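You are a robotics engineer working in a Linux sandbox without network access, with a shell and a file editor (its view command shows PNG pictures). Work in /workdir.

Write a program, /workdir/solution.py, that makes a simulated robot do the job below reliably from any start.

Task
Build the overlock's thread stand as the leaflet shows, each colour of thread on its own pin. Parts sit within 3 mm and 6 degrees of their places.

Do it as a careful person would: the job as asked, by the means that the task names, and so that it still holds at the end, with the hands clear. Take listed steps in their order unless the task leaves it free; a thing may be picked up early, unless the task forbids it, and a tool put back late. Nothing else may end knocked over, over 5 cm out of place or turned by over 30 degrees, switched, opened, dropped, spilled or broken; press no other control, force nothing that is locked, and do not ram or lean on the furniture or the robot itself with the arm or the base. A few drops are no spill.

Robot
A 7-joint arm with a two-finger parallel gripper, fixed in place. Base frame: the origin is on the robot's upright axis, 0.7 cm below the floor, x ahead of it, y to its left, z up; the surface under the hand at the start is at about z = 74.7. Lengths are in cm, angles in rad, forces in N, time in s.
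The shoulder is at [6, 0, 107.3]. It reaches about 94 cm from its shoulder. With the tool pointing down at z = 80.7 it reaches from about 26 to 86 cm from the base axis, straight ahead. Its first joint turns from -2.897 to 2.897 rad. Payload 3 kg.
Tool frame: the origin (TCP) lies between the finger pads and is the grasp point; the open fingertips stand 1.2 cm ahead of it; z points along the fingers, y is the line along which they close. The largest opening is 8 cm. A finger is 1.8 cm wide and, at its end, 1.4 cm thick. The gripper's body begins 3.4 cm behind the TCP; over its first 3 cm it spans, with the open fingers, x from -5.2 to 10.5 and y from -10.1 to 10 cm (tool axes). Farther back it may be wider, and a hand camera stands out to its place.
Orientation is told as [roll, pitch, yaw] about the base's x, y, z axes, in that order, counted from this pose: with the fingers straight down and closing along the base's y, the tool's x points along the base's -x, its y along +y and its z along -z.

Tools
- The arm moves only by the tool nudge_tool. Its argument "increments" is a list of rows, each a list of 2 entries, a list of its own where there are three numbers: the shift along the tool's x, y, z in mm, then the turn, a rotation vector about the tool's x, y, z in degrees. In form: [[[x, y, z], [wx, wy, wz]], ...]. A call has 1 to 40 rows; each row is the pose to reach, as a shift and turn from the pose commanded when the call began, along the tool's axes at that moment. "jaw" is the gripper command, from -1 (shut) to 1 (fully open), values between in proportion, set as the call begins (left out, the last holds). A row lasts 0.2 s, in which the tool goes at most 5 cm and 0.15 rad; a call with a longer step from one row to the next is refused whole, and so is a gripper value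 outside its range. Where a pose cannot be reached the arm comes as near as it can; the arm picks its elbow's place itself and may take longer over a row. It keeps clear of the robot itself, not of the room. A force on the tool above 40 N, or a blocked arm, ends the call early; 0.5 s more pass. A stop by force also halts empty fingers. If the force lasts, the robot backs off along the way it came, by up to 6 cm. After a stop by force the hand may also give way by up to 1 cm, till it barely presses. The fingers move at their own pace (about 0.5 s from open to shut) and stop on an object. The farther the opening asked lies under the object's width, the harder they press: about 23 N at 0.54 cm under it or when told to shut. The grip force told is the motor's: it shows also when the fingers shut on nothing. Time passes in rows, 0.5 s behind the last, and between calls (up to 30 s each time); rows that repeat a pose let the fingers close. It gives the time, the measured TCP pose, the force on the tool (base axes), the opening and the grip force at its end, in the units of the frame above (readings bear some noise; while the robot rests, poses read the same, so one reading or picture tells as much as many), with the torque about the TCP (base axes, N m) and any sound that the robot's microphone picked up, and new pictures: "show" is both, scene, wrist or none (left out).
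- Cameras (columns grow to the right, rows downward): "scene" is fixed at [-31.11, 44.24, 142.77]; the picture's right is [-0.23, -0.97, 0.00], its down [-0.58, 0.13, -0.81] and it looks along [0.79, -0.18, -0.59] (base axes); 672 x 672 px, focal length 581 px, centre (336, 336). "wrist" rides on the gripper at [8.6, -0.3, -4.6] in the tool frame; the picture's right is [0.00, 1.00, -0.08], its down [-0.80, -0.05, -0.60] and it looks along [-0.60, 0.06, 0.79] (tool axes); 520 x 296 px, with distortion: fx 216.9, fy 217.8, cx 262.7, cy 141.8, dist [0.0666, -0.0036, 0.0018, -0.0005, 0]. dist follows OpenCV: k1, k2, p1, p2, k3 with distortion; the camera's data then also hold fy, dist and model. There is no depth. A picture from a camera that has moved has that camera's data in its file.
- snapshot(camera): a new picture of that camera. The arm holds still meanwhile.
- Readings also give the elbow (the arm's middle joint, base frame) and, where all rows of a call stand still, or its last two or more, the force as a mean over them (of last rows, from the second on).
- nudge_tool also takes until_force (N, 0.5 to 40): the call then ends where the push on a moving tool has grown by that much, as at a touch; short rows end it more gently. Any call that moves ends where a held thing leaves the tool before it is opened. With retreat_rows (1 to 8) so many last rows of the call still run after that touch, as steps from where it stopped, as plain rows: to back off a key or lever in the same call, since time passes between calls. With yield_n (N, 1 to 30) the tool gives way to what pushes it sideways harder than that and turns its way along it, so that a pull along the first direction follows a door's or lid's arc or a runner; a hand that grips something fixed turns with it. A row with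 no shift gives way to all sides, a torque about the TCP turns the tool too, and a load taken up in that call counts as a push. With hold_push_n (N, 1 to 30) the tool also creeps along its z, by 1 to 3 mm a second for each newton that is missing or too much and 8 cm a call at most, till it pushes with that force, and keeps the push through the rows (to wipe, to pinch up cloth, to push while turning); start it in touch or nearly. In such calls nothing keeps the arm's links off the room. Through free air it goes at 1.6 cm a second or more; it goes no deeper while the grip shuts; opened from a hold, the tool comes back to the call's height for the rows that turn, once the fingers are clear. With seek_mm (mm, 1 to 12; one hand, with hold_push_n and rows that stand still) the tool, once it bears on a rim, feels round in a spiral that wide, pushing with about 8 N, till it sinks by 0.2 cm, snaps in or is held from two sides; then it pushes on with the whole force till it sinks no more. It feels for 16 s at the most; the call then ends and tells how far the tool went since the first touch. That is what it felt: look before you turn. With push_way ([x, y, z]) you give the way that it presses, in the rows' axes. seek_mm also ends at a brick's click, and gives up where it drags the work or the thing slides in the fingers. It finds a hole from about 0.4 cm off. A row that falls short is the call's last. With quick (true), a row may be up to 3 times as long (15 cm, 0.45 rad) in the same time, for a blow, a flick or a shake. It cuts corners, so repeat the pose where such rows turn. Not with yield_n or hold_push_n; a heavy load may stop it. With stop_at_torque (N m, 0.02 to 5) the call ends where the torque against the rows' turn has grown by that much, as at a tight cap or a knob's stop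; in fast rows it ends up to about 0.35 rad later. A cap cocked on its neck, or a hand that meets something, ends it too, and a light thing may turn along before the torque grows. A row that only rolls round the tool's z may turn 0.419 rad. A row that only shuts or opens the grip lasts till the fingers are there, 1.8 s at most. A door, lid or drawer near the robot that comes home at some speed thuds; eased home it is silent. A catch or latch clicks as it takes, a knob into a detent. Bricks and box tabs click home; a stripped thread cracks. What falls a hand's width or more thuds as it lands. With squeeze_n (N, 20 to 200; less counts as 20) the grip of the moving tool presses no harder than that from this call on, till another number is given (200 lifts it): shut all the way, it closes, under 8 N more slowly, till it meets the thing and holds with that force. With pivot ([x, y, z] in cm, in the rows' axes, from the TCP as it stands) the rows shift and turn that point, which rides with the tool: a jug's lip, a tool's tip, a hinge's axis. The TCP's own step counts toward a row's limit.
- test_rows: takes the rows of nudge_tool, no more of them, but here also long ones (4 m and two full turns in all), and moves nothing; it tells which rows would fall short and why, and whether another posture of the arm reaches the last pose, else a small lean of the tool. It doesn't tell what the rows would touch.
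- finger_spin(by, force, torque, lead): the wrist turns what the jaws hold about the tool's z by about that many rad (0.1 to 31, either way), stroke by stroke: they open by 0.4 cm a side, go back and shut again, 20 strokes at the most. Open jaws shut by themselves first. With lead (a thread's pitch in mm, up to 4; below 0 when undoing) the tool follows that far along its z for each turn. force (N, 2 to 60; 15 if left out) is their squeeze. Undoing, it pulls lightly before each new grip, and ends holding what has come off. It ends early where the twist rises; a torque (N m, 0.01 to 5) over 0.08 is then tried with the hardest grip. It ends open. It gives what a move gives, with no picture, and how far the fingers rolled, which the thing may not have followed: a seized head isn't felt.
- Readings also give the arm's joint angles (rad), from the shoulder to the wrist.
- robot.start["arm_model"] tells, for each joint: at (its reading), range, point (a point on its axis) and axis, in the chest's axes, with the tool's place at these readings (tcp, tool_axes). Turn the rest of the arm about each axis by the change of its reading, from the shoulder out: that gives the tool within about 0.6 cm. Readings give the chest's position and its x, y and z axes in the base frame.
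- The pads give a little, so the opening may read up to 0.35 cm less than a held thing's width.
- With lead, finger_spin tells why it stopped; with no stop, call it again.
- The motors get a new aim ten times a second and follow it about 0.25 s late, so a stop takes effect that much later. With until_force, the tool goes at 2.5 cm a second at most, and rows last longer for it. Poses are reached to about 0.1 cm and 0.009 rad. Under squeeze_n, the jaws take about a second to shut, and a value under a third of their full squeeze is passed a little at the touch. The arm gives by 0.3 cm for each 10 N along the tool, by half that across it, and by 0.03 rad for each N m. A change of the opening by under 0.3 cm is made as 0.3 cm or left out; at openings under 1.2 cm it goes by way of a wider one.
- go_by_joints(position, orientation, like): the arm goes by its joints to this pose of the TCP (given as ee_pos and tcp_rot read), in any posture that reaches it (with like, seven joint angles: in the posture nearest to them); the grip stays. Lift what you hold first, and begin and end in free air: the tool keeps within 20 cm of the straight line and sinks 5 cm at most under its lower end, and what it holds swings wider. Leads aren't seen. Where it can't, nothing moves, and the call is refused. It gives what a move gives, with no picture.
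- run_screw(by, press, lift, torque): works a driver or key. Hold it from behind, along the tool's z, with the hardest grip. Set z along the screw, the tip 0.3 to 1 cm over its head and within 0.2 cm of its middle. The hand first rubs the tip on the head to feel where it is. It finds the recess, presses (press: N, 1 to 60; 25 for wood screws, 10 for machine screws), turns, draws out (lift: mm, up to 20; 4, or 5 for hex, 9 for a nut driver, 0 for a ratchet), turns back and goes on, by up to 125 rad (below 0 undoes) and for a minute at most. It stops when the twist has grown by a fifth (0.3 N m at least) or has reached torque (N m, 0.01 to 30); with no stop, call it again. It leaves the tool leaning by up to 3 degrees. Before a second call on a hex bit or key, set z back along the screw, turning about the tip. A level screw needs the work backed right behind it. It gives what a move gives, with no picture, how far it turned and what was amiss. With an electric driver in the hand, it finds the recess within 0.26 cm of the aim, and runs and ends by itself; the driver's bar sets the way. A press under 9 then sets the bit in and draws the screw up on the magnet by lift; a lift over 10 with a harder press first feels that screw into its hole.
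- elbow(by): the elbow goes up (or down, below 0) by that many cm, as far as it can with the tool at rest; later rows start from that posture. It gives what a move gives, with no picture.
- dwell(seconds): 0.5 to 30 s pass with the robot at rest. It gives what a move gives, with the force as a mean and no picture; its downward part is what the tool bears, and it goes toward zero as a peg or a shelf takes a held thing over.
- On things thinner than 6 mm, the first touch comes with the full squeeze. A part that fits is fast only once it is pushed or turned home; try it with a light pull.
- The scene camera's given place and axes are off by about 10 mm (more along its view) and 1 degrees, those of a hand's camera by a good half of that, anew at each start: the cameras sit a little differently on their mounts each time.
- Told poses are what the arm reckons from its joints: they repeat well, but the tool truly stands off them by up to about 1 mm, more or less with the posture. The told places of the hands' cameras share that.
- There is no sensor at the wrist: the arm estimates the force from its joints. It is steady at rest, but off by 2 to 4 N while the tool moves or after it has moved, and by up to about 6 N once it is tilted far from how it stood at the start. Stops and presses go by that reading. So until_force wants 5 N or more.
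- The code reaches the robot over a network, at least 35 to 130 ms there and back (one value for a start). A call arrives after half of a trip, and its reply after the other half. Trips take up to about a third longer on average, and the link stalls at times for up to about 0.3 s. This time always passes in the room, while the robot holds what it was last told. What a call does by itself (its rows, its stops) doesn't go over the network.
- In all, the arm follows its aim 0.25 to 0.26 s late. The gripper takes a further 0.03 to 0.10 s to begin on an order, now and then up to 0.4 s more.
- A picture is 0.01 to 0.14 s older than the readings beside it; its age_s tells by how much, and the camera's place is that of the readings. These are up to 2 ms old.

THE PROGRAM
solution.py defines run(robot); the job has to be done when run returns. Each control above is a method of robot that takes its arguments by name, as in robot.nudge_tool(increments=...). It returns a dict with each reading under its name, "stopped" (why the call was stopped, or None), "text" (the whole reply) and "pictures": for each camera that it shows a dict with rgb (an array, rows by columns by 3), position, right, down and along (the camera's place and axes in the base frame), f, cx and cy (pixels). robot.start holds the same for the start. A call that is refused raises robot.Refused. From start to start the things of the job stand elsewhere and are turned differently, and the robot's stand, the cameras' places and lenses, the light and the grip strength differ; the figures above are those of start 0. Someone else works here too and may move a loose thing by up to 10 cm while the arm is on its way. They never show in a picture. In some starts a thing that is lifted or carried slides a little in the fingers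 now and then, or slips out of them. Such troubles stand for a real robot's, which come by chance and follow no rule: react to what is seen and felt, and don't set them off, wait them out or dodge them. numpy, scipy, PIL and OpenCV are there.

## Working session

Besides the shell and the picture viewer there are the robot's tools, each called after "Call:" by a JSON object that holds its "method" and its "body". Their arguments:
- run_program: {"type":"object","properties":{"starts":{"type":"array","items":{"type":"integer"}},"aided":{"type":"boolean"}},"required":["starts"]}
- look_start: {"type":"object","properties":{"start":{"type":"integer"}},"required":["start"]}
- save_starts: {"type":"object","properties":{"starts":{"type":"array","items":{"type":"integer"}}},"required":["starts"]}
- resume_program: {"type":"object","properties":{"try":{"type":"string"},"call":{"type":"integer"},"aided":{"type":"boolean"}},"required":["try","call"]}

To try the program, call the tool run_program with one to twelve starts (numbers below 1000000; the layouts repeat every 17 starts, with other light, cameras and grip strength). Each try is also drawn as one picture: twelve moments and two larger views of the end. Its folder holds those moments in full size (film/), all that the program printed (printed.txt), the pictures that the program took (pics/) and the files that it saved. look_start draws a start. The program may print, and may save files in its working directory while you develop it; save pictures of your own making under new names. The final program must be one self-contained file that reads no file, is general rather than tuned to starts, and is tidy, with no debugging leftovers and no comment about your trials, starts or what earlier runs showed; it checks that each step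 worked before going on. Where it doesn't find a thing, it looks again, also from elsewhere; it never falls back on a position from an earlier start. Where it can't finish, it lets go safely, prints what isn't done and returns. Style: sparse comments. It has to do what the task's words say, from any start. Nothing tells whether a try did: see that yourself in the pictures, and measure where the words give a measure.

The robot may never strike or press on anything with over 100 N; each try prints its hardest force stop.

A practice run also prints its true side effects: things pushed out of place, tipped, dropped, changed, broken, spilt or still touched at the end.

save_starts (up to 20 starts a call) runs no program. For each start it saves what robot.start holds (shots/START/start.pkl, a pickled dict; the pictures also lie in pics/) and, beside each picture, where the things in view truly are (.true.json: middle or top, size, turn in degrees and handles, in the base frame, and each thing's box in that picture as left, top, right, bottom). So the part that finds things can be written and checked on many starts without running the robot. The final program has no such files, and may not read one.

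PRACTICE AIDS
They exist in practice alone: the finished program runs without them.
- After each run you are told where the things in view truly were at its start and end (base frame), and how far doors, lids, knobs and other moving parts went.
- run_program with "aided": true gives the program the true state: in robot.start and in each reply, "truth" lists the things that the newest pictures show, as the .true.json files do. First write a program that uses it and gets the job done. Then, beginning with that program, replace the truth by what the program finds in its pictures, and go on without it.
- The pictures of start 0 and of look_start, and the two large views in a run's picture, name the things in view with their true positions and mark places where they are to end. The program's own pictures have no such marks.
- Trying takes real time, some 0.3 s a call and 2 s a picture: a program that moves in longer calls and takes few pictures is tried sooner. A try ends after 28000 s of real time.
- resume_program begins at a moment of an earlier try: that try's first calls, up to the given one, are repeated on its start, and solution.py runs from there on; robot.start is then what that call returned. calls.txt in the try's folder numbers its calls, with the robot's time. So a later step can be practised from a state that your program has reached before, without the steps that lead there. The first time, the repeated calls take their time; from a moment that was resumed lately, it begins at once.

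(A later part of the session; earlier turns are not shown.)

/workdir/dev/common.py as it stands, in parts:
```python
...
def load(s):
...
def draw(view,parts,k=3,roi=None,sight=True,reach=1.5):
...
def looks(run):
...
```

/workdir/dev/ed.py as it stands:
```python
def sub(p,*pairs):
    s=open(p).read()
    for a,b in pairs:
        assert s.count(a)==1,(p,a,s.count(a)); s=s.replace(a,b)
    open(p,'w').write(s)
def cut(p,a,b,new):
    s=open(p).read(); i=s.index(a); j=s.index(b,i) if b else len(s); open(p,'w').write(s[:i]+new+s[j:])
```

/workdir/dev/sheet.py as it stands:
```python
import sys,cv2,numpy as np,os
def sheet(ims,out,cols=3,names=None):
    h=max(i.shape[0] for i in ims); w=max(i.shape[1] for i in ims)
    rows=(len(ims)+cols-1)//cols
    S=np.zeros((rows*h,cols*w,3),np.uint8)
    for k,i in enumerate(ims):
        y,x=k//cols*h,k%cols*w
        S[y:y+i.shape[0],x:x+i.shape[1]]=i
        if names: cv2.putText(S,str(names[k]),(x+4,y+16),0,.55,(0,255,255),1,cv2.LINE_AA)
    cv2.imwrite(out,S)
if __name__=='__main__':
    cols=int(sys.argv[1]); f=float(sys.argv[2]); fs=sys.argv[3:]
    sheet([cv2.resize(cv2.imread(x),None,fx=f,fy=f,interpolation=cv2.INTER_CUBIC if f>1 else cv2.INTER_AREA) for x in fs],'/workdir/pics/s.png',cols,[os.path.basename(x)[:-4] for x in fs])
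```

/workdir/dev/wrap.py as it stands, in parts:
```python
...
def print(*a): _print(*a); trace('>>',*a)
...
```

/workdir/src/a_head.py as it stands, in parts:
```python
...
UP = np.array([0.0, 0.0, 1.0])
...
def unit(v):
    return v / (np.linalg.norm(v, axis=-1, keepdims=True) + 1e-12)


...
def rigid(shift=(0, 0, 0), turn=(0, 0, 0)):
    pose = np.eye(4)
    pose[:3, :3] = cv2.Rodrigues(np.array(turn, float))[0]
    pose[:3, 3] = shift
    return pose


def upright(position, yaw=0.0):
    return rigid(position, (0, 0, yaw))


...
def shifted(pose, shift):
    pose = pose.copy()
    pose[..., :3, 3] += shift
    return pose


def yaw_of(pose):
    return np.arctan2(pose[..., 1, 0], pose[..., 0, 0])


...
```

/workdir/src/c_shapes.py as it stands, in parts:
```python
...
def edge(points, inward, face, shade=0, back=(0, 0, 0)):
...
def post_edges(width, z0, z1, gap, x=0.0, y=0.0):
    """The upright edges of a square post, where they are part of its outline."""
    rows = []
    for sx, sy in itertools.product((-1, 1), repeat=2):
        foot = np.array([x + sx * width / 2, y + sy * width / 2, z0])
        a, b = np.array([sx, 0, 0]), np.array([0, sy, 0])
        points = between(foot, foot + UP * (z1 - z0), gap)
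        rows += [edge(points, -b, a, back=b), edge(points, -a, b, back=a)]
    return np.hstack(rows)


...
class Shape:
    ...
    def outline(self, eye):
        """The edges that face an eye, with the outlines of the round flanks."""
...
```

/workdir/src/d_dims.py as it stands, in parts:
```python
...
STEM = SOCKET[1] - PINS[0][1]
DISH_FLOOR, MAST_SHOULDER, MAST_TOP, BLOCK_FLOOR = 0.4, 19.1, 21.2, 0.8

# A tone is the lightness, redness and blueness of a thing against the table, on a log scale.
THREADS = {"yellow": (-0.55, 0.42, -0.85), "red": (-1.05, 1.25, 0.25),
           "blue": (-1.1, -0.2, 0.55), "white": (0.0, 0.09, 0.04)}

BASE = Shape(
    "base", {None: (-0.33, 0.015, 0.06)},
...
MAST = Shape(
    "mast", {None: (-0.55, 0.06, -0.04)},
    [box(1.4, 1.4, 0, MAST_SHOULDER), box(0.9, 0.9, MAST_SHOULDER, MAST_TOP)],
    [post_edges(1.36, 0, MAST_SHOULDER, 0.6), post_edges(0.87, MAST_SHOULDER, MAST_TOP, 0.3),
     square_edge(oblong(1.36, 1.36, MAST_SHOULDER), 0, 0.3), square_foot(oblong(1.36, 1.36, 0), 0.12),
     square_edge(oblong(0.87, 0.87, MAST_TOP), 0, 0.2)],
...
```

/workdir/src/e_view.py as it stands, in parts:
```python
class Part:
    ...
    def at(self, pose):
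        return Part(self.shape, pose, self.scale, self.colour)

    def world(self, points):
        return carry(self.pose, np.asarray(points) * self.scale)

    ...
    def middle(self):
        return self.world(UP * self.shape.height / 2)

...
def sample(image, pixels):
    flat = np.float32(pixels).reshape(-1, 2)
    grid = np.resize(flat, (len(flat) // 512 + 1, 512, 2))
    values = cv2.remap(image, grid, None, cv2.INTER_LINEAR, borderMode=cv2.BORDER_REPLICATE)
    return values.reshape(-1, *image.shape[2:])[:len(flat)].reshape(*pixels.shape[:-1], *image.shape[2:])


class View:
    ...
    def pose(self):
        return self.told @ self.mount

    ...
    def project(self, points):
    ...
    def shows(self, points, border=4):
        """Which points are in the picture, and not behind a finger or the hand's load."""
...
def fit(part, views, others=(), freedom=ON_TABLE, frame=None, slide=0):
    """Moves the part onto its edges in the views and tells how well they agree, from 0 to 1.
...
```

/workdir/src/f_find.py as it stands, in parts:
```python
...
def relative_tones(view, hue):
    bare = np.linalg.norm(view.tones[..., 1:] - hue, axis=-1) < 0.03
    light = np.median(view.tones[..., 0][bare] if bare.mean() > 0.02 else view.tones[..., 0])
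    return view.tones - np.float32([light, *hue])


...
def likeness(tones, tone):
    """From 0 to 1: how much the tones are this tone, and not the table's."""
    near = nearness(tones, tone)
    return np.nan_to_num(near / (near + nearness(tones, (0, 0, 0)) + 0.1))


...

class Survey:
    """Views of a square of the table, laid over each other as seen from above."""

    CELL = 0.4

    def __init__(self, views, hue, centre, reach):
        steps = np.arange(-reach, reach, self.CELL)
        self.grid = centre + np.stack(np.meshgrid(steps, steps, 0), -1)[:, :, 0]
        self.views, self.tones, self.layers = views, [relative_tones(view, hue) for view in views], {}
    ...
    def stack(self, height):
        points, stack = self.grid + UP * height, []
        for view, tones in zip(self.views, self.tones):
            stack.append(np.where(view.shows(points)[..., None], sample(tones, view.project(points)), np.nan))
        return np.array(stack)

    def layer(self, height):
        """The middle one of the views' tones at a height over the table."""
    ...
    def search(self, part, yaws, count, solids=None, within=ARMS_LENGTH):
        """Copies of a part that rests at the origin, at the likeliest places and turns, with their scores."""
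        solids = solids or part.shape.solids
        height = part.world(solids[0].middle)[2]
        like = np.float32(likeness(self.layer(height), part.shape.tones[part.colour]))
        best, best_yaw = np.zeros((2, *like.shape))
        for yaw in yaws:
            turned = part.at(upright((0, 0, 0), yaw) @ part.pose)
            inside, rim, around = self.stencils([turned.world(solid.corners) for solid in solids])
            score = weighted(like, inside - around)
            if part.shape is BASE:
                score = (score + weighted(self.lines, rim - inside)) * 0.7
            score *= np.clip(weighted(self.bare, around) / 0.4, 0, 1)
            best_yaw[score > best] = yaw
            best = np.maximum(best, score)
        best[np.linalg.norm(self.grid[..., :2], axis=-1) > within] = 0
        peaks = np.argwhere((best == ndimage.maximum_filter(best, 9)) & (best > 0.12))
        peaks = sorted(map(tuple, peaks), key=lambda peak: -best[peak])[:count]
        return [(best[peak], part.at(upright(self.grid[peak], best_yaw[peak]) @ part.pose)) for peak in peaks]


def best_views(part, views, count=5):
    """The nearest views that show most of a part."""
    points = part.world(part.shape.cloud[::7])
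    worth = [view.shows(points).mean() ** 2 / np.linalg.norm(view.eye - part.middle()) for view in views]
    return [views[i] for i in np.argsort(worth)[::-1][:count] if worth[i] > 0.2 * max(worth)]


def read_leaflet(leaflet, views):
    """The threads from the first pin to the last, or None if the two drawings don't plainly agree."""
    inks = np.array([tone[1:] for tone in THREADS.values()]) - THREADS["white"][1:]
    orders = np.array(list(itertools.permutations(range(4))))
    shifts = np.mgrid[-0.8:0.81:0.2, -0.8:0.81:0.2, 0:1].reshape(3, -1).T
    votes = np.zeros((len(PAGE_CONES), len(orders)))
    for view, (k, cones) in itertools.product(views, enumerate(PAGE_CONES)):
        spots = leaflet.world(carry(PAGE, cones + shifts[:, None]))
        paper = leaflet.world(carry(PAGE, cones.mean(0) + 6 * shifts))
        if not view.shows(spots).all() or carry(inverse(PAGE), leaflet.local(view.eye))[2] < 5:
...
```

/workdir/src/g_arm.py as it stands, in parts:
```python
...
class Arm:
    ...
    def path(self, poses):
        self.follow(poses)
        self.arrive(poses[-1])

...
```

```bash
cd /workdir && python - <<'E'
import pickle
for r,c in (('016_start20',399),('016_start22',395)):
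    st,L=pickle.load(open(f'runs/{r}/log.pkl','rb'))
    print([i+1 for i,(n,k,o) in enumerate(L) if i>380 and not isinstance(o,str) and o.get('pictures')])
    o=L[c-1][2]
    for t in o['truth']:
        if 'mast' in t['name'] or 'guide' in t['name']: print(t)
st,L=pickle.load(open(f'runs/016_start20/log.pkl','rb'))
print([t for t in L[339][2]['truth'] if t['tilt']>20])
print(L[389][2]['text'])
E
cat src/b_chain.py
```

```text
[385, 395, 397, 399, 401, 406, 409, 411, 413, 415, 417, 419, 421, 423, 425, 427, 429, 431]
{'name': 'square mast', 'centre': [54.8, 43.2, 77.1], 'size': [1.4, 1.4, 20.8], 'yaw': 40.0, 'tilt': 102, 'foot_top_z': [74.3, 80.0]}
{'name': 'thread guide arm', 'centre': [49.8, 20.4, 74.2], 'size': [25.1, 7.6, 2.0], 'yaw': -44.0, 'tilt': 0, 'foot_top_z': [73.2, 75.2]}
{'name': 'mast block', 'centre': [74.1, 17.6, 74.6], 'size': [6.9, 6.9, 2.7], 'yaw': -48.0, 'tilt': 0, 'foot_top_z': [73.2, 76.0]}
[391, 393, 395, 397, 400, 402, 404, 406, 408, 410, 412, 414, 416, 418, 420, 422, 424]
{'name': 'square mast', 'centre': [77.0, 9.1, 75.2], 'size': [1.5, 1.5, 22.2], 'yaw': 147.0, 'tilt': 86, 'foot_top_z': [73.6, 76.8]}
{'name': 'thread guide arm', 'centre': [61.6, 17.0, 74.7], 'size': [26.8, 8.1, 2.1], 'yaw': -38.0, 'tilt': 0, 'foot_top_z': [73.6, 75.7]}
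{'name': 'mast block', 'centre': [80.3, 5.4, 75.1], 'size': [7.3, 7.3, 2.9], 'yaw': -36.0, 'tilt': 0, 'foot_top_z': [73.6, 76.6]}
[{'name': 'overlock cone', 'centre': [78.7, -13.9, 75.4], 'size': [4.7, 4.7, 9.3], 'yaw': -106.0, 'tilt': 94, 'foot_top_z': [72.2, 78.5]}]
time: 631.2
ee_pos: [58.46, 37.48, 99.65]
tcp_rot: [-0.009, -0.004, 0.655]
wrist_force: [-0.9, 2.4, -1.4]
moment: [-0.21, -0.15, 0.0]
gripper_width: 0.0
gripper_force: 33.3
joint angles: [0.63, 0.358, -0.009, 1.78, -0.005, 1.0, -0.03]
elbow: [21.19, 11.01, 134.02]
chest position: [-0.03, 0.02, 107.31]
chest axes: [[1.0, 0.0003, 0.0002], [-0.0003, 1.0, -0.0002], [-0.0002, 0.0002, 1.0]]
stopped: the held thing left the tool; the commanded pose is now the measured one

# ---------------------------------------------------------------- the arm

class Chain:
    """Kinematics for many postures at once."""

    def __init__(self, start):
        model = start["arm_model"]
        chest = np.eye(4)
        chest[:3, :3], chest[:3, 3] = np.transpose(start["chest axes"]), start["chest position"]
        self.at = np.array(model["at"])
        self.low, self.high = np.transpose(model["range"])
        self.points = carry(chest, model["point"])
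        self.axes = unit(np.array(model["axis"]) @ chest[:3, :3].T)
        turn = Rotation.from_matrix(np.transpose(model["tool_axes"])).as_rotvec()
        self.tool = chest @ rigid(model["tcp"], turn)
        self.shoulder = self.points[1]
        self.skews = np.cross(np.eye(3), self.axes[:, None])

    def forward(self, q):
        """The tool's poses, and the joints' points and axes."""
        pose = np.tile(np.eye(4), (len(q), 1, 1))
        points, axes = np.empty((2, len(q), 7, 3))
        for i, (point, axis, skew) in enumerate(zip(self.points, self.axes, self.skews)):
            points[:, i] = pose[:, :3, :3] @ point + pose[:, :3, 3]
            axes[:, i] = pose[:, :3, :3] @ axis
            angle = (q[:, i] - self.at[i])[:, None, None]
            step = np.tile(np.eye(4), (len(q), 1, 1))
            step[:, :3, :3] += np.sin(angle) * skew + (1 - np.cos(angle)) * (skew @ skew)
            step[:, :3, 3] = point - step[:, :3, :3] @ point
            pose = pose @ step
        return pose @ self.tool, points, axes

    def cramp(self, q):
        """How far each joint is into the last stretch of its range, with a sign."""
        return np.maximum(q - self.high + 0.45, 0) - np.maximum(self.low + 0.45 - q, 0)

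    def strain(self, q):
        return 0.5 * q[:, 2] ** 2 + 0.1 * q[:, 4] ** 2 + 6 * (self.cramp(q) ** 2).sum(1)

    def solve(self, q, goals, steps=8, easing=0):
        """Postures for the goals and which of them get there; the first steps also ease them."""
        q = np.array(q, float)
        for step in range(steps + easing + 1):
            pose, points, axes = self.forward(q)
            error = np.hstack([(goals[:, :3, 3] - pose[:, :3, 3]) / 50, turn_between(pose, goals)])
            if step == steps + easing:
                break
            jac = np.concatenate([np.cross(axes, pose[:, None, :3, 3] - points) / 50, axes], 2)
            wish = np.zeros_like(q)
            if step < easing:
                wish = -0.9 * self.cramp(q) - q * [0, 0, 0.25, 0, 0.05, 0, 0]
            rest = error - np.einsum("nj,njk->nk", wish, jac)
            gram = jac.transpose(0, 2, 1) @ jac + 2e-4 * np.eye(6)
            move = wish + (jac @ np.linalg.solve(gram, rest[..., None]))[..., 0]
            move /= np.maximum(1, np.abs(move).max(1, keepdims=True) / 0.35)
            q = np.clip(q + move, self.low + 0.06, self.high - 0.06)
            q[:, 3] = np.maximum(q[:, 3], 0.6)
        return q, np.abs(error).max(1) < 1e-3

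    def postures(self, goals):
        """An easy, elbow-up posture for each goal, and its strain (infinite if there is none)."""
        bearing = np.arctan2(*(goals[:, 1::-1, 3] - self.shoulder[1::-1]).T)
        middle = (self.low[6] + self.high[6]) / 2
        heading = np.arctan2(goals[:, 0, 1], -goals[:, 1, 1])
        seeds = np.tile([0, 0.4, 0, 1.8, 0, 0.8, 0], (len(goals), 1))
        seeds[:, 0] = bearing
        seeds[:, 6] = middle + wrap(bearing - heading - np.pi - middle)
        q, reached = self.solve(seeds, goals, easing=22)
        return q, np.where(reached, self.strain(q), np.inf)
```

```bash
cd /workdir && cat > /tmp/t1.py <<'E'
import sys; sys.path.insert(0,'/workdir/dev')
from common import *
ims=[];names=[]
for r,cs in (('016_start20',(395,397,399,401,406)),('016_start22',(391,393,395,397,400))):
    for k in looks(r):
        if k.i in cs:
            t=[t for t in k.o['truth'] if t['name']=='square mast'][0]
            ims.append(draw(k.view,[],2,(t['centre'],360))); names.append(k.i)
    print(np.degrees(yaw_of(k.base.pose)),k.base.pose[:3,3])
sheet(ims,'/workdir/pics/s.png',5,names)
E
python /tmp/t1.py
```

```text
-52.95411369610895 [54.348 35.828 73.186]
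-65.31593494384744 [70.325 29.473 73.624]
```

View /workdir/pics/s.png

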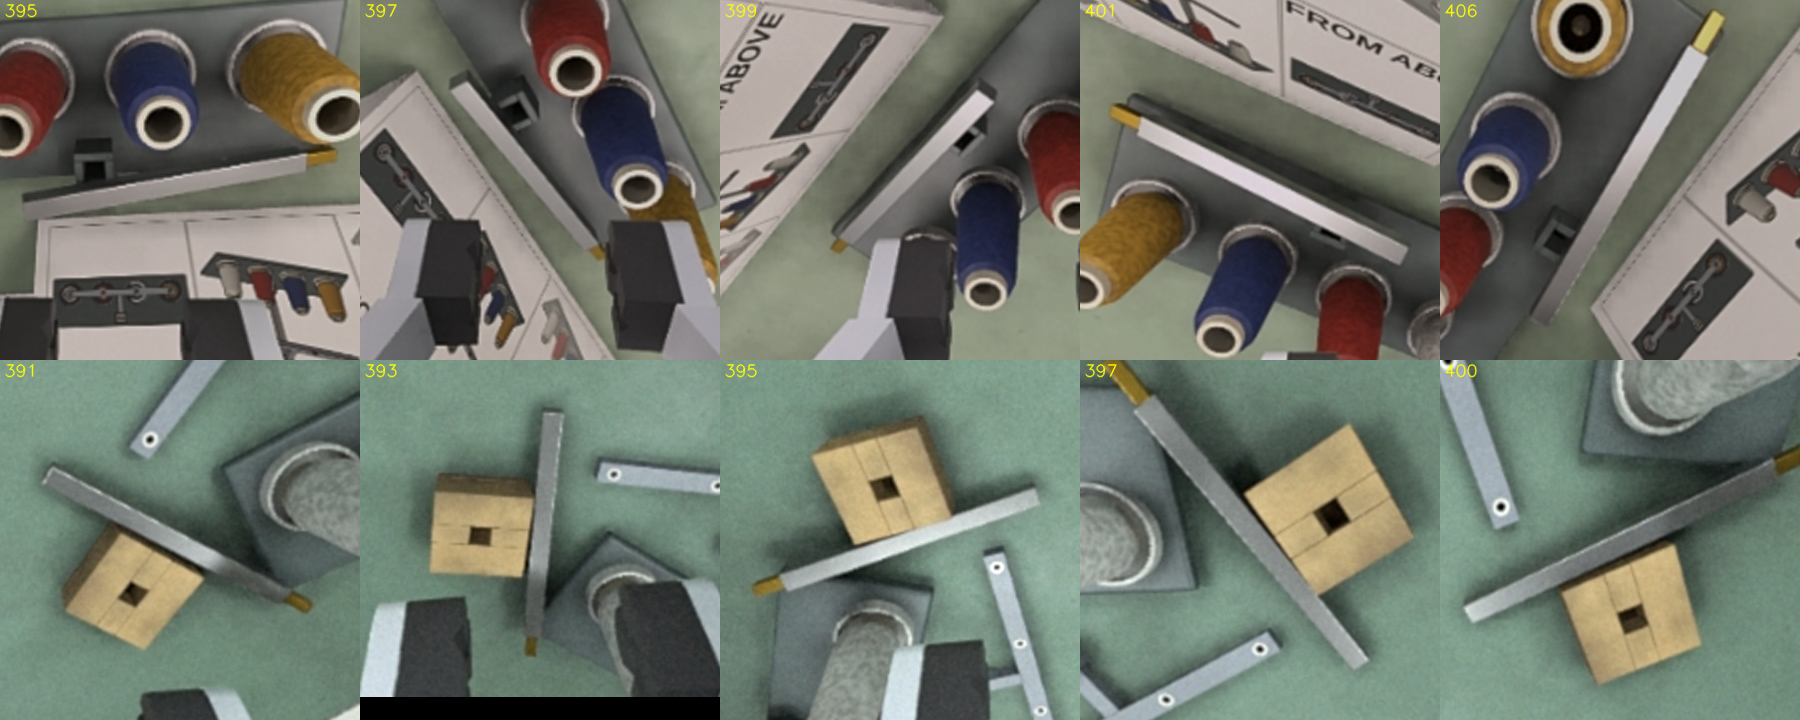

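```bash
cd /workdir && mkdir -p bak && cp -r src bak/src_c4 && cat > /tmp/e1.py <<'E'
import sys; sys.path.insert(0,'/workdir/dev')
from ed import *
sub('src/f_find.py',
('''        best[np.linalg.norm(self.grid[..., :2], axis=-1) > within] = 0
        peaks = np.argwhere((best == ndimage.maximum_filter(best, 9)) & (best > 0.12))
        peaks = sorted(map(tuple, peaks), key=lambda peak: -best[peak])[:count]
        return [(best[peak], part.at(upright(self.grid[peak], best_yaw[peak]) @ part.pose)) for peak in peaks]
''','''        best[np.linalg.norm(self.grid[..., :2], axis=-1) > within] = 0
        return [(best[peak], part.at(upright(self.grid[peak], best_yaw[peak]) @ part.pose))
                for peak in summits(best, 9, count)]

    def masts(self, mast):
        """Copies of the mast, lying any way: each starts at a spot of brass and runs along straight edges."""
        brass = np.array([likeness(self.layer(height), BRASS) for height in range(24)])
        spots = ndimage.gaussian_filter(brass, (0.6, 0.8, 0.8)) - ndimage.gaussian_filter(brass, (0.6, 4, 4))
        turns = np.array([[upright((0, 0, 0), yaw) @ rigid(turn=(0, tilt, 0)) for yaw in np.arange(0, 2 * np.pi, 0.04)]
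                          for tilt in np.arange(0, 2.8, 0.07)])
        grains = [grain(view) for view in self.views]
        for spot in summits(spots, 5, 12):
            tenon = self.grid[spot[1:]] + UP * spot[0]
            points = tenon - turns[:, :, None, :3, 2] * np.linspace(2, TENON - 1, 10)[:, None] * mast.scale
            score = np.zeros(turns.shape[:2])
            for view in best_views(mast.at(upright(tenon - UP * TENON / 2)), self.views):
                pixels = view.project(points)
                along = doubled(unit(np.gradient(pixels, axis=2)))
                score -= ((sample(grains[self.views.index(view)], pixels) * along).sum(-1) * view.shows(points)).mean(-1)
            for turn in summits(score, 5, 2):
                yield spots[spot], mast.at(shifted(turns[turn], tenon) @ rigid(-UP * TENON * mast.scale))
'''),
('''class Survey:''','''def summits(scores, size, count):
    peaks = np.argwhere((scores == ndimage.maximum_filter(scores, size)) & (scores > 0.12))
    return sorted(map(tuple, peaks), key=lambda peak: -scores[peak])[:count]


def doubled(vectors):
    """Plane vectors with their angles doubled, so that opposite ones count the same."""
    x, y = vectors[..., 0], vectors[..., 1]
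    return np.stack([x * x - y * y, 2 * x * y], -1)


def grain(view):
    """For each pixel, the doubled direction across the edges near it."""
    slopes = np.stack(np.gradient(view.tones[..., 0])[::-1], -1)
    return cv2.GaussianBlur(doubled(slopes) / ((slopes ** 2).sum(-1, keepdims=True) + 0.03 ** 2), (0, 0), 3.5)


class Survey:'''))
sub('src/d_dims.py',
('''           "blue": (-1.1, -0.2, 0.55), "white": (0.0, 0.09, 0.04)}
''','''           "blue": (-1.1, -0.2, 0.55), "white": (0.0, 0.09, 0.04)}
BRASS = (-0.4, 0.35, -0.75)
'''),
('''0.4, 19.1, 21.2, 0.8
''','''0.4, 19.1, 21.2, 0.8
TENON = (MAST_SHOULDER + MAST_TOP) / 2
'''))
E
python /tmp/e1.py; cat > /tmp/t2.py <<'E'
import sys; sys.path.insert(0,'/workdir/dev')
from common import *
ims=[];names=[]
for r,cs in (('016_start20',(395,397,399,401,406)),('016_start22',(391,393,395,397,400))):
    K=[k for k in looks(r) if k.i in cs]; k=K[0]
    t=[t for t in k.o['truth'] if t['name']=='square mast'][0]; print(t)
    mast=[p for p in k.parts if p.shape is MAST][0]; others=[p for p in k.parts if p is not mast]
    for n in (3,5):
        t0=time.time()
        views=[x.view for x in K[:n]]
        S=Survey(views,k.s['hue'],np.append(mast.middle()[:2],k.s['centre'][2]),30)
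        R=[]
        for sc,m in S.masts(mast):
            m0=m.middle(); c=fit(m,views,others,(1,1,1,.1,.1,.4,0),m.pose@rigid(UP*10),slide=4)
            R.append((c,m))
            if c>.25: print(round(sc,2),round(c,2),m0-t['centre'],m.middle()-t['centre'],np.degrees(np.arccos(m.pose[2,2])).round(1),np.degrees(np.arcsin(m.pose[2,1])).round(1))
        print(n,len(R),time.time()-t0)
    m=max(R,key=lambda x:x[0])[1]
    for v in views:
        ims.append(draw(v,[m],2,(t['centre'],360)))
        print(sample(relative_tones(v,k.s['hue']),v.project(m.world([[0,0,TENON]]))))
sheet(ims,'/workdir/pics/s.png',5)
E
python /tmp/t2.py
```

```text
{'name': 'square mast', 'centre': [54.8, 43.2, 77.1], 'size': [1.4, 1.4, 20.8], 'yaw': 40.0, 'tilt': 102, 'foot_top_z': [74.3, 80.0]}
0.57 0.42 [-8.884  2.345 -0.181] [-9.314  2.469  0.315] 29.0 -0.4
0.56 0.26 [-0.928 -5.666  6.335] [-1.081 -5.362  6.677] 49.4 9.6
0.54 0.3 [ 1.593  1.556 -7.397] [ 1.32   1.818 -8.206] 78.0 -26.8
0.51 0.38 [-3.49   6.285 -5.47 ] [-3.168  6.671 -6.048] 25.4 1.1
0.51 0.34 [-2.236  4.679 -5.181] [-1.237  5.644 -7.681] 31.4 2.1
0.5 0.43 [28.109 10.453  8.004] [27.557  9.978  8.335] 64.2 7.0
0.5 0.38 [22.808 10.589  5.359] [22.48  10.507  5.263] 45.2 -2.7
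0.5 0.47 [30.109 13.253  6.004] [30.469 13.572  6.026] 64.6 8.5
0.5 0.57 [24.547 13.393  3.359] [24.43  13.367  3.293] 45.2 -7.2
0.5 0.4 [31.454 24.985 -6.081] [32.299 24.138 -6.342] 37.9 -1.6
0.5 0.34 [-1.815  5.704 -7.181] [-1.36   6.006 -8.031] 30.6 -2.8
0.5 0.41 [-2.923  7.229 -7.47 ] [-2.747  7.552 -8.078] 25.1 -0.1
0.49 0.5 [28.909 11.653  7.004] [29.082 11.825  7.146] 64.4 9.0
0.49 0.51 [23.347 11.793  4.359] [23.298 11.999  3.984] 44.1 -7.5
0.49 0.46 [31.309 14.853  5.004] [31.551 14.94   5.147] 64.7 7.8
0.49 0.56 [30.334 15.213  4.424] [30.177 15.238  4.287] 59.3 -5.5
3 24 1.855699062347412
0.56 0.32 [-6.935 -4.05  -3.47 ] [-6.878 -3.956 -2.815] 25.3 -2.0
0.54 0.28 [-7.485 -5.27  -9.133] [-7.186 -4.937 -8.601] 57.4 8.2
0.54 0.34 [-6.463 -6.462 -2.893] [-5.689 -6.467 -2.383] 89.9 -2.0
0.51 0.43 [28.109 10.453  8.004] [27.557  9.978  8.335] 64.2 7.0
0.51 0.38 [22.808 10.589  5.359] [22.48  10.507  5.263] 45.2 -2.7
0.5 0.47 [30.109 13.253  6.004] [30.469 13.572  6.026] 64.6 8.5
0.5 0.57 [24.547 13.393  3.359] [24.43  13.367  3.293] 45.2 -7.2
0.49 0.5 [28.909 11.653  7.004] [29.082 11.825  7.146] 64.4 9.0
0.49 0.51 [23.347 11.793  4.359] [23.298 11.999  3.984] 44.1 -7.5
0.49 0.67 [23.313  9.048  6.397] [23.628  8.565  6.191] 102.5 -3.0
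0.49 0.48 [37.818 16.073 -1.665] [38.226 16.364 -1.636] 55.1 13.4
0.49 0.46 [31.309 14.853  5.004] [31.551 14.94   5.147] 64.7 7.8
0.49 0.58 [26.196 13.976  1.515] [26.894 13.548  1.36 ] 36.7 -0.2
0.48 0.57 [26.76  14.642  0.147] [27.364 14.324  0.426] 34.5 -0.4
0.48 0.48 [23.958 14.886  0.919] [24.621 14.081  0.561] 36.2 -3.4
5 24 3.009615898132324
[[0.321 0.107 0.12 ]]
[[-0.665  0.404 -0.751]]
[[0.079 0.002 0.003]]
[[0.175 0.098 0.122]]
[[-0.527  0.384 -0.533]]
{'name': 'square mast', 'centre': [77.0, 9.1, 75.2], 'size': [1.5, 1.5, 22.2], 'yaw': 147.0, 'tilt': 86, 'foot_top_z': [73.6, 76.8]}
0.58 0.28 [  5.004 -25.036   6.816] [  5.415 -25.207   6.592] 93.8 5.3
0.48 0.44 [-0.121  0.94  -0.582] [ 0.017  0.728 -0.755] 81.0 3.9
0.48 0.55 [0.848 0.239 0.816] [ 0.306 -0.066  0.469] 88.6 -0.2
0.42 0.3 [  7.383 -24.146   0.069] [  7.415 -24.506   0.365] 62.3 -15.8
0.41 0.33 [3.799 3.727 1.955] [3.19  2.531 3.249] 32.6 14.7
0.39 0.3 [3.996 5.007 0.955] [3.419 3.624 3.14 ] 33.8 4.9
0.39 0.31 [2.775 3.565 0.605] [2.432 2.831 1.728] 29.1 4.8
3 24 2.2707409858703613
0.51 0.38 [ 0.47  -0.524  0.418] [ 0.261 -0.107  0.202] 84.2 -4.2
0.51 0.47 [-0.521  0.14   0.418] [ 0.032  0.282 -0.246] 83.4 6.9
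0.4 0.33 [  6.032 -25.041   0.041] [  6.437 -25.797  -0.887] 83.1 10.6
0.34 0.39 [  1.431 -28.511  -0.582] [  1.768 -29.413  -1.65 ] 88.8 15.7
0.33 0.28 [  8.904 -23.132   0.367] [  9.385 -23.471  -0.355] 76.9 -10.0
5 24 3.5214483737945557
[[-0.561  0.345 -0.727]]
[[-0.707  0.324 -0.643]]
[[-0.308  0.374 -0.713]]
[[-0.376  0.387 -0.825]]
[[-0.793  0.371 -0.913]]
```

```bash
cd /workdir && cat > /tmp/e1.py <<'E'
import sys; sys.path.insert(0,'/workdir/dev')
from ed import *
cut('src/f_find.py','    def masts(self, mast):','def best_views','''    def specks(self, tone, count):
        """Points over the table where several views show a small thing of this tone, with their scores."""
        points = self.grid + UP * np.arange(0.5, 24, 0.8)[:, None, None, None]
        votes, voters = np.zeros((2, *points.shape[:3]), np.float32)
        for view, tones in zip(self.views, self.tones):
            like = cv2.morphologyEx(np.float32(likeness(tones, tone)), cv2.MORPH_TOPHAT, np.ones((15, 15)))
            like = cv2.GaussianBlur(like, (0, 0), 2)
            for k, level in enumerate(points):
                shown = view.shows(level)
                votes[k] += sample(like, view.project(level)) * shown
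                voters[k] += shown
        scores = (votes - 0.6) / np.maximum(voters, 2)
        return [(scores[peak], points[peak]) for peak in summits(scores, 7, count)]

    def masts(self, mast):
        """Copies of the mast that lie any way: each starts at a speck of brass and runs along straight edges."""
        turns = np.array([[upright((0, 0, 0), yaw) @ rigid(turn=(0, tilt, 0)) for yaw in np.arange(0, 2 * np.pi, 0.03)]
                          for tilt in np.arange(0, 2.8, 0.05)])
        for score, tenon in self.specks(BRASS, 6):
            points = tenon - turns[:, :, None, :3, 2] * np.linspace(2, TENON - 1, 10)[:, None] * mast.scale
            straight = np.zeros(turns.shape[:2])
            for view in best_views(mast.at(upright(tenon - UP * TENON / 2)), self.views):
                pixels = view.project(points)
                along = doubled(unit(np.gradient(pixels, axis=2)))
                straight -= ((sample(grain(view), pixels) * along).sum(-1) * view.shows(points)).mean(-1)
            for turn in summits(straight * (points[:, :, -1, 2] > self.grid[0, 0, 2]), 5, 3):
                yield score, mast.at(shifted(turns[turn], tenon) @ rigid(-UP * TENON * mast.scale))


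''')
E
python /tmp/e1.py; python /tmp/t2.py
```

```text
{'name': 'square mast', 'centre': [54.8, 43.2, 77.1], 'size': [1.4, 1.4, 20.8], 'yaw': 40.0, 'tilt': 102, 'foot_top_z': [74.3, 80.0]}
0.37 0.44 [ 0.106  0.349 -1.541] [ 0.609  0.012 -1.209] 93.8 3.2
0.27 0.25 [ 3.171  3.417 -0.321] [ 3.237  3.697 -0.995] 76.5 6.2
0.27 0.29 [5.068 3.87  2.927] [4.939 4.405 2.817] 91.7 3.4
0.27 0.31 [5.802 4.282 1.991] [5.728 4.215 1.94 ] 90.5 -30.5
3 6 1.5362906455993652
0.45 0.25 [36.465 20.777  0.831] [36.705 20.769  0.53 ] 70.1 -14.7
0.44 0.44 [-0.121  0.182 -1.073] [ 0.132  0.047 -0.16 ] 99.6 -13.5
0.44 0.26 [-6.432  1.667  5.692] [-6.359  1.445  5.674] 142.4 0.2
5 18 3.4432358741760254
[[-0.291  0.3   -0.784]]
[[-0.419  0.254 -0.486]]
[[-0.352  0.246 -0.436]]
[[-0.111  0.284 -0.729]]
[[ 0.279  0.099 -0.373]]
{'name': 'square mast', 'centre': [77.0, 9.1, 75.2], 'size': [1.5, 1.5, 22.2], 'yaw': 147.0, 'tilt': 86, 'foot_top_z': [73.6, 76.8]}
0.5 0.43 [-0.057  0.86  -0.183] [ 0.386 -0.025  0.529] 82.8 -3.3
0.5 0.54 [0.933 0.185 0.816] [ 0.325 -0.09   0.5  ] 88.8 -2.1
0.5 0.28 [0.47  1.566 4.684] [0.555 1.927 4.516] 113.1 -5.9
0.12 0.52 [ 12.104 -21.036  -1.284] [ 12.534 -21.471  -0.944] 90.5 8.8
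0.12 0.26 [ -4.171 -32.635  -1.284] [ -3.663 -33.115  -1.638] 88.6 27.4
3 6 1.3705556392669678
0.62 0.41 [0.932 0.184 0.316] [0.609 0.344 0.634] 89.2 -2.3
0.62 0.53 [-0.057  0.86  -0.183] [ 0.044  0.276 -0.191] 84.1 10.5
0.62 0.26 [-0.409  1.809  3.756] [-0.361  1.659  3.872] 107.7 5.5
0.22 0.43 [ 12.104 -21.036  -1.284] [ 12.615 -21.457  -1.045] 90.9 10.4
0.22 0.31 [ -4.169 -32.634  -0.784] [ -3.791 -33.134  -0.839] 92.4 -9.5
0.21 0.39 [ 13.704 -19.836  -1.284] [ 13.688 -20.662  -0.969] 91.5 10.1
0.21 0.29 [ -2.391 -31.675  -1.284] [ -1.88  -31.955  -1.128] 89.1 -12.4
0.17 0.49 [ 10.504 -22.236  -1.284] [ 10.866 -22.599  -0.738] 89.7 8.0
0.17 0.46 [  3.703 -27.037  -0.784] [  3.974 -27.575  -0.876] 91.8 9.1
0.17 0.42 [  1.429 -28.635  -1.284] [  1.54  -29.685  -1.756] 87.7 -16.7
0.17 0.29 [ 17.704 -17.036  -1.284] [ 18.129 -17.547  -1.058] 90.5 11.3
5 18 3.941909074783325
[[-0.547  0.348 -0.709]]
[[-0.713  0.333 -0.669]]
[[-0.305  0.373 -0.716]]
[[-0.375  0.387 -0.835]]
[[-0.766  0.37  -0.882]]
```

```bash
cd /workdir && cat > /tmp/e1.py <<'E'
import sys; sys.path.insert(0,'/workdir/dev')
from ed import *
sub('src/c_shapes.py',
('''    """The upright edges of a square post, where they are part of its outline."""''','''    """The upright edges of a square post."""'''),
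('''[edge(points, -b, a, back=b), edge(points, -a, b, back=a)]''','''[edge(points, -b, a, back=-a), edge(points, -a, b, back=a)]'''))
E
python /tmp/e1.py; sed -i 's/draw(v,\[m\],2,(t\[.centre.\],360))/draw(v,[m],3,(t["centre"],600))/; s/for v in views:$/for v in views[:3]:/; s/s.png.,5)/s.png'"'"',3)/' /tmp/t2.py; python /tmp/t2.py
```

```text
{'name': 'square mast', 'centre': [54.8, 43.2, 77.1], 'size': [1.4, 1.4, 20.8], 'yaw': 40.0, 'tilt': 102, 'foot_top_z': [74.3, 80.0]}
0.37 0.52 [ 0.106  0.349 -1.541] [-0.228  0.627 -0.803] 97.6 2.3
0.27 0.29 [5.068 3.87  2.927] [5.02  4.431 2.634] 91.9 4.4
0.27 0.34 [5.802 4.282 1.991] [5.567 3.934 2.449] 90.0 5.1
3 6 1.4424183368682861
0.45 0.72 [22.919  9.164  6.368] [22.967  8.965  6.215] 105.2 14.3
0.45 0.37 [36.465 20.777  0.831] [36.139 21.343  0.969] 71.2 -1.7
0.45 0.48 [21.232 11.989  2.657] [21.194 12.079  2.789] 84.1 7.6
0.44 0.69 [-0.121  0.182 -1.073] [-0.031  0.015 -0.03 ] 102.0 -2.2
0.41 0.25 [ 4.377  4.022 -0.769] [ 4.593  4.34  -1.484] 69.9 -13.6
5 18 2.9482808113098145
[[0.322 0.108 0.118]]
[[-0.727  0.411 -0.765]]
[[0.079 0.002 0.003]]
{'name': 'square mast', 'centre': [77.0, 9.1, 75.2], 'size': [1.5, 1.5, 22.2], 'yaw': 147.0, 'tilt': 86, 'foot_top_z': [73.6, 76.8]}
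0.5 0.63 [-0.057  0.86  -0.183] [0.233 0.028 0.097] 85.7 -8.7
0.5 0.39 [0.933 0.185 0.816] [0.805 0.466 0.734] 90.9 0.5
0.5 0.3 [0.47  1.566 4.684] [0.641 2.022 4.257] 112.4 -8.4
0.12 0.47 [ 12.104 -21.036  -1.284] [ 13.172 -21.265  -1.849] 91.7 17.4
3 6 1.2113738059997559
0.62 0.43 [0.932 0.184 0.316] [0.623 0.334 0.614] 89.4 -2.2
0.62 0.65 [-0.057  0.86  -0.183] [0.094 0.06  0.006] 85.6 1.6
0.62 0.25 [-0.409  1.809  3.756] [-0.408  1.641  3.948] 107.8 8.2
0.22 0.45 [ 12.104 -21.036  -1.284] [ 13.294 -21.305  -1.753] 91.3 27.9
0.22 0.33 [ -4.169 -32.634  -0.784] [ -3.83  -33.592  -1.679] 92.0 -34.1
0.21 0.43 [ 13.704 -19.836  -1.284] [ 13.646 -21.035  -1.786] 88.9 27.1
0.21 0.32 [ -2.391 -31.675  -1.284] [ -2.173 -32.335  -1.824] 88.4 -25.3
0.17 0.44 [ 10.504 -22.236  -1.284] [ 11.147 -22.841  -1.805] 90.9 27.1
0.17 0.3 [ -5.771 -33.835  -1.284] [ -5.435 -34.727  -1.901] 89.2 -24.5
0.17 0.52 [  3.703 -27.037  -0.784] [  4.312 -27.775  -1.764] 90.6 33.2
0.17 0.48 [  1.429 -28.635  -1.284] [  1.623 -29.669  -1.869] 89.6 -26.4
0.17 0.25 [ 17.704 -17.036  -1.284] [ 18.197 -17.646  -1.296] 89.5 24.0
5 18 3.6739797592163086
[[-0.596  0.353 -0.742]]
[[-0.696  0.32  -0.603]]
[[-0.323  0.369 -0.72 ]]
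```

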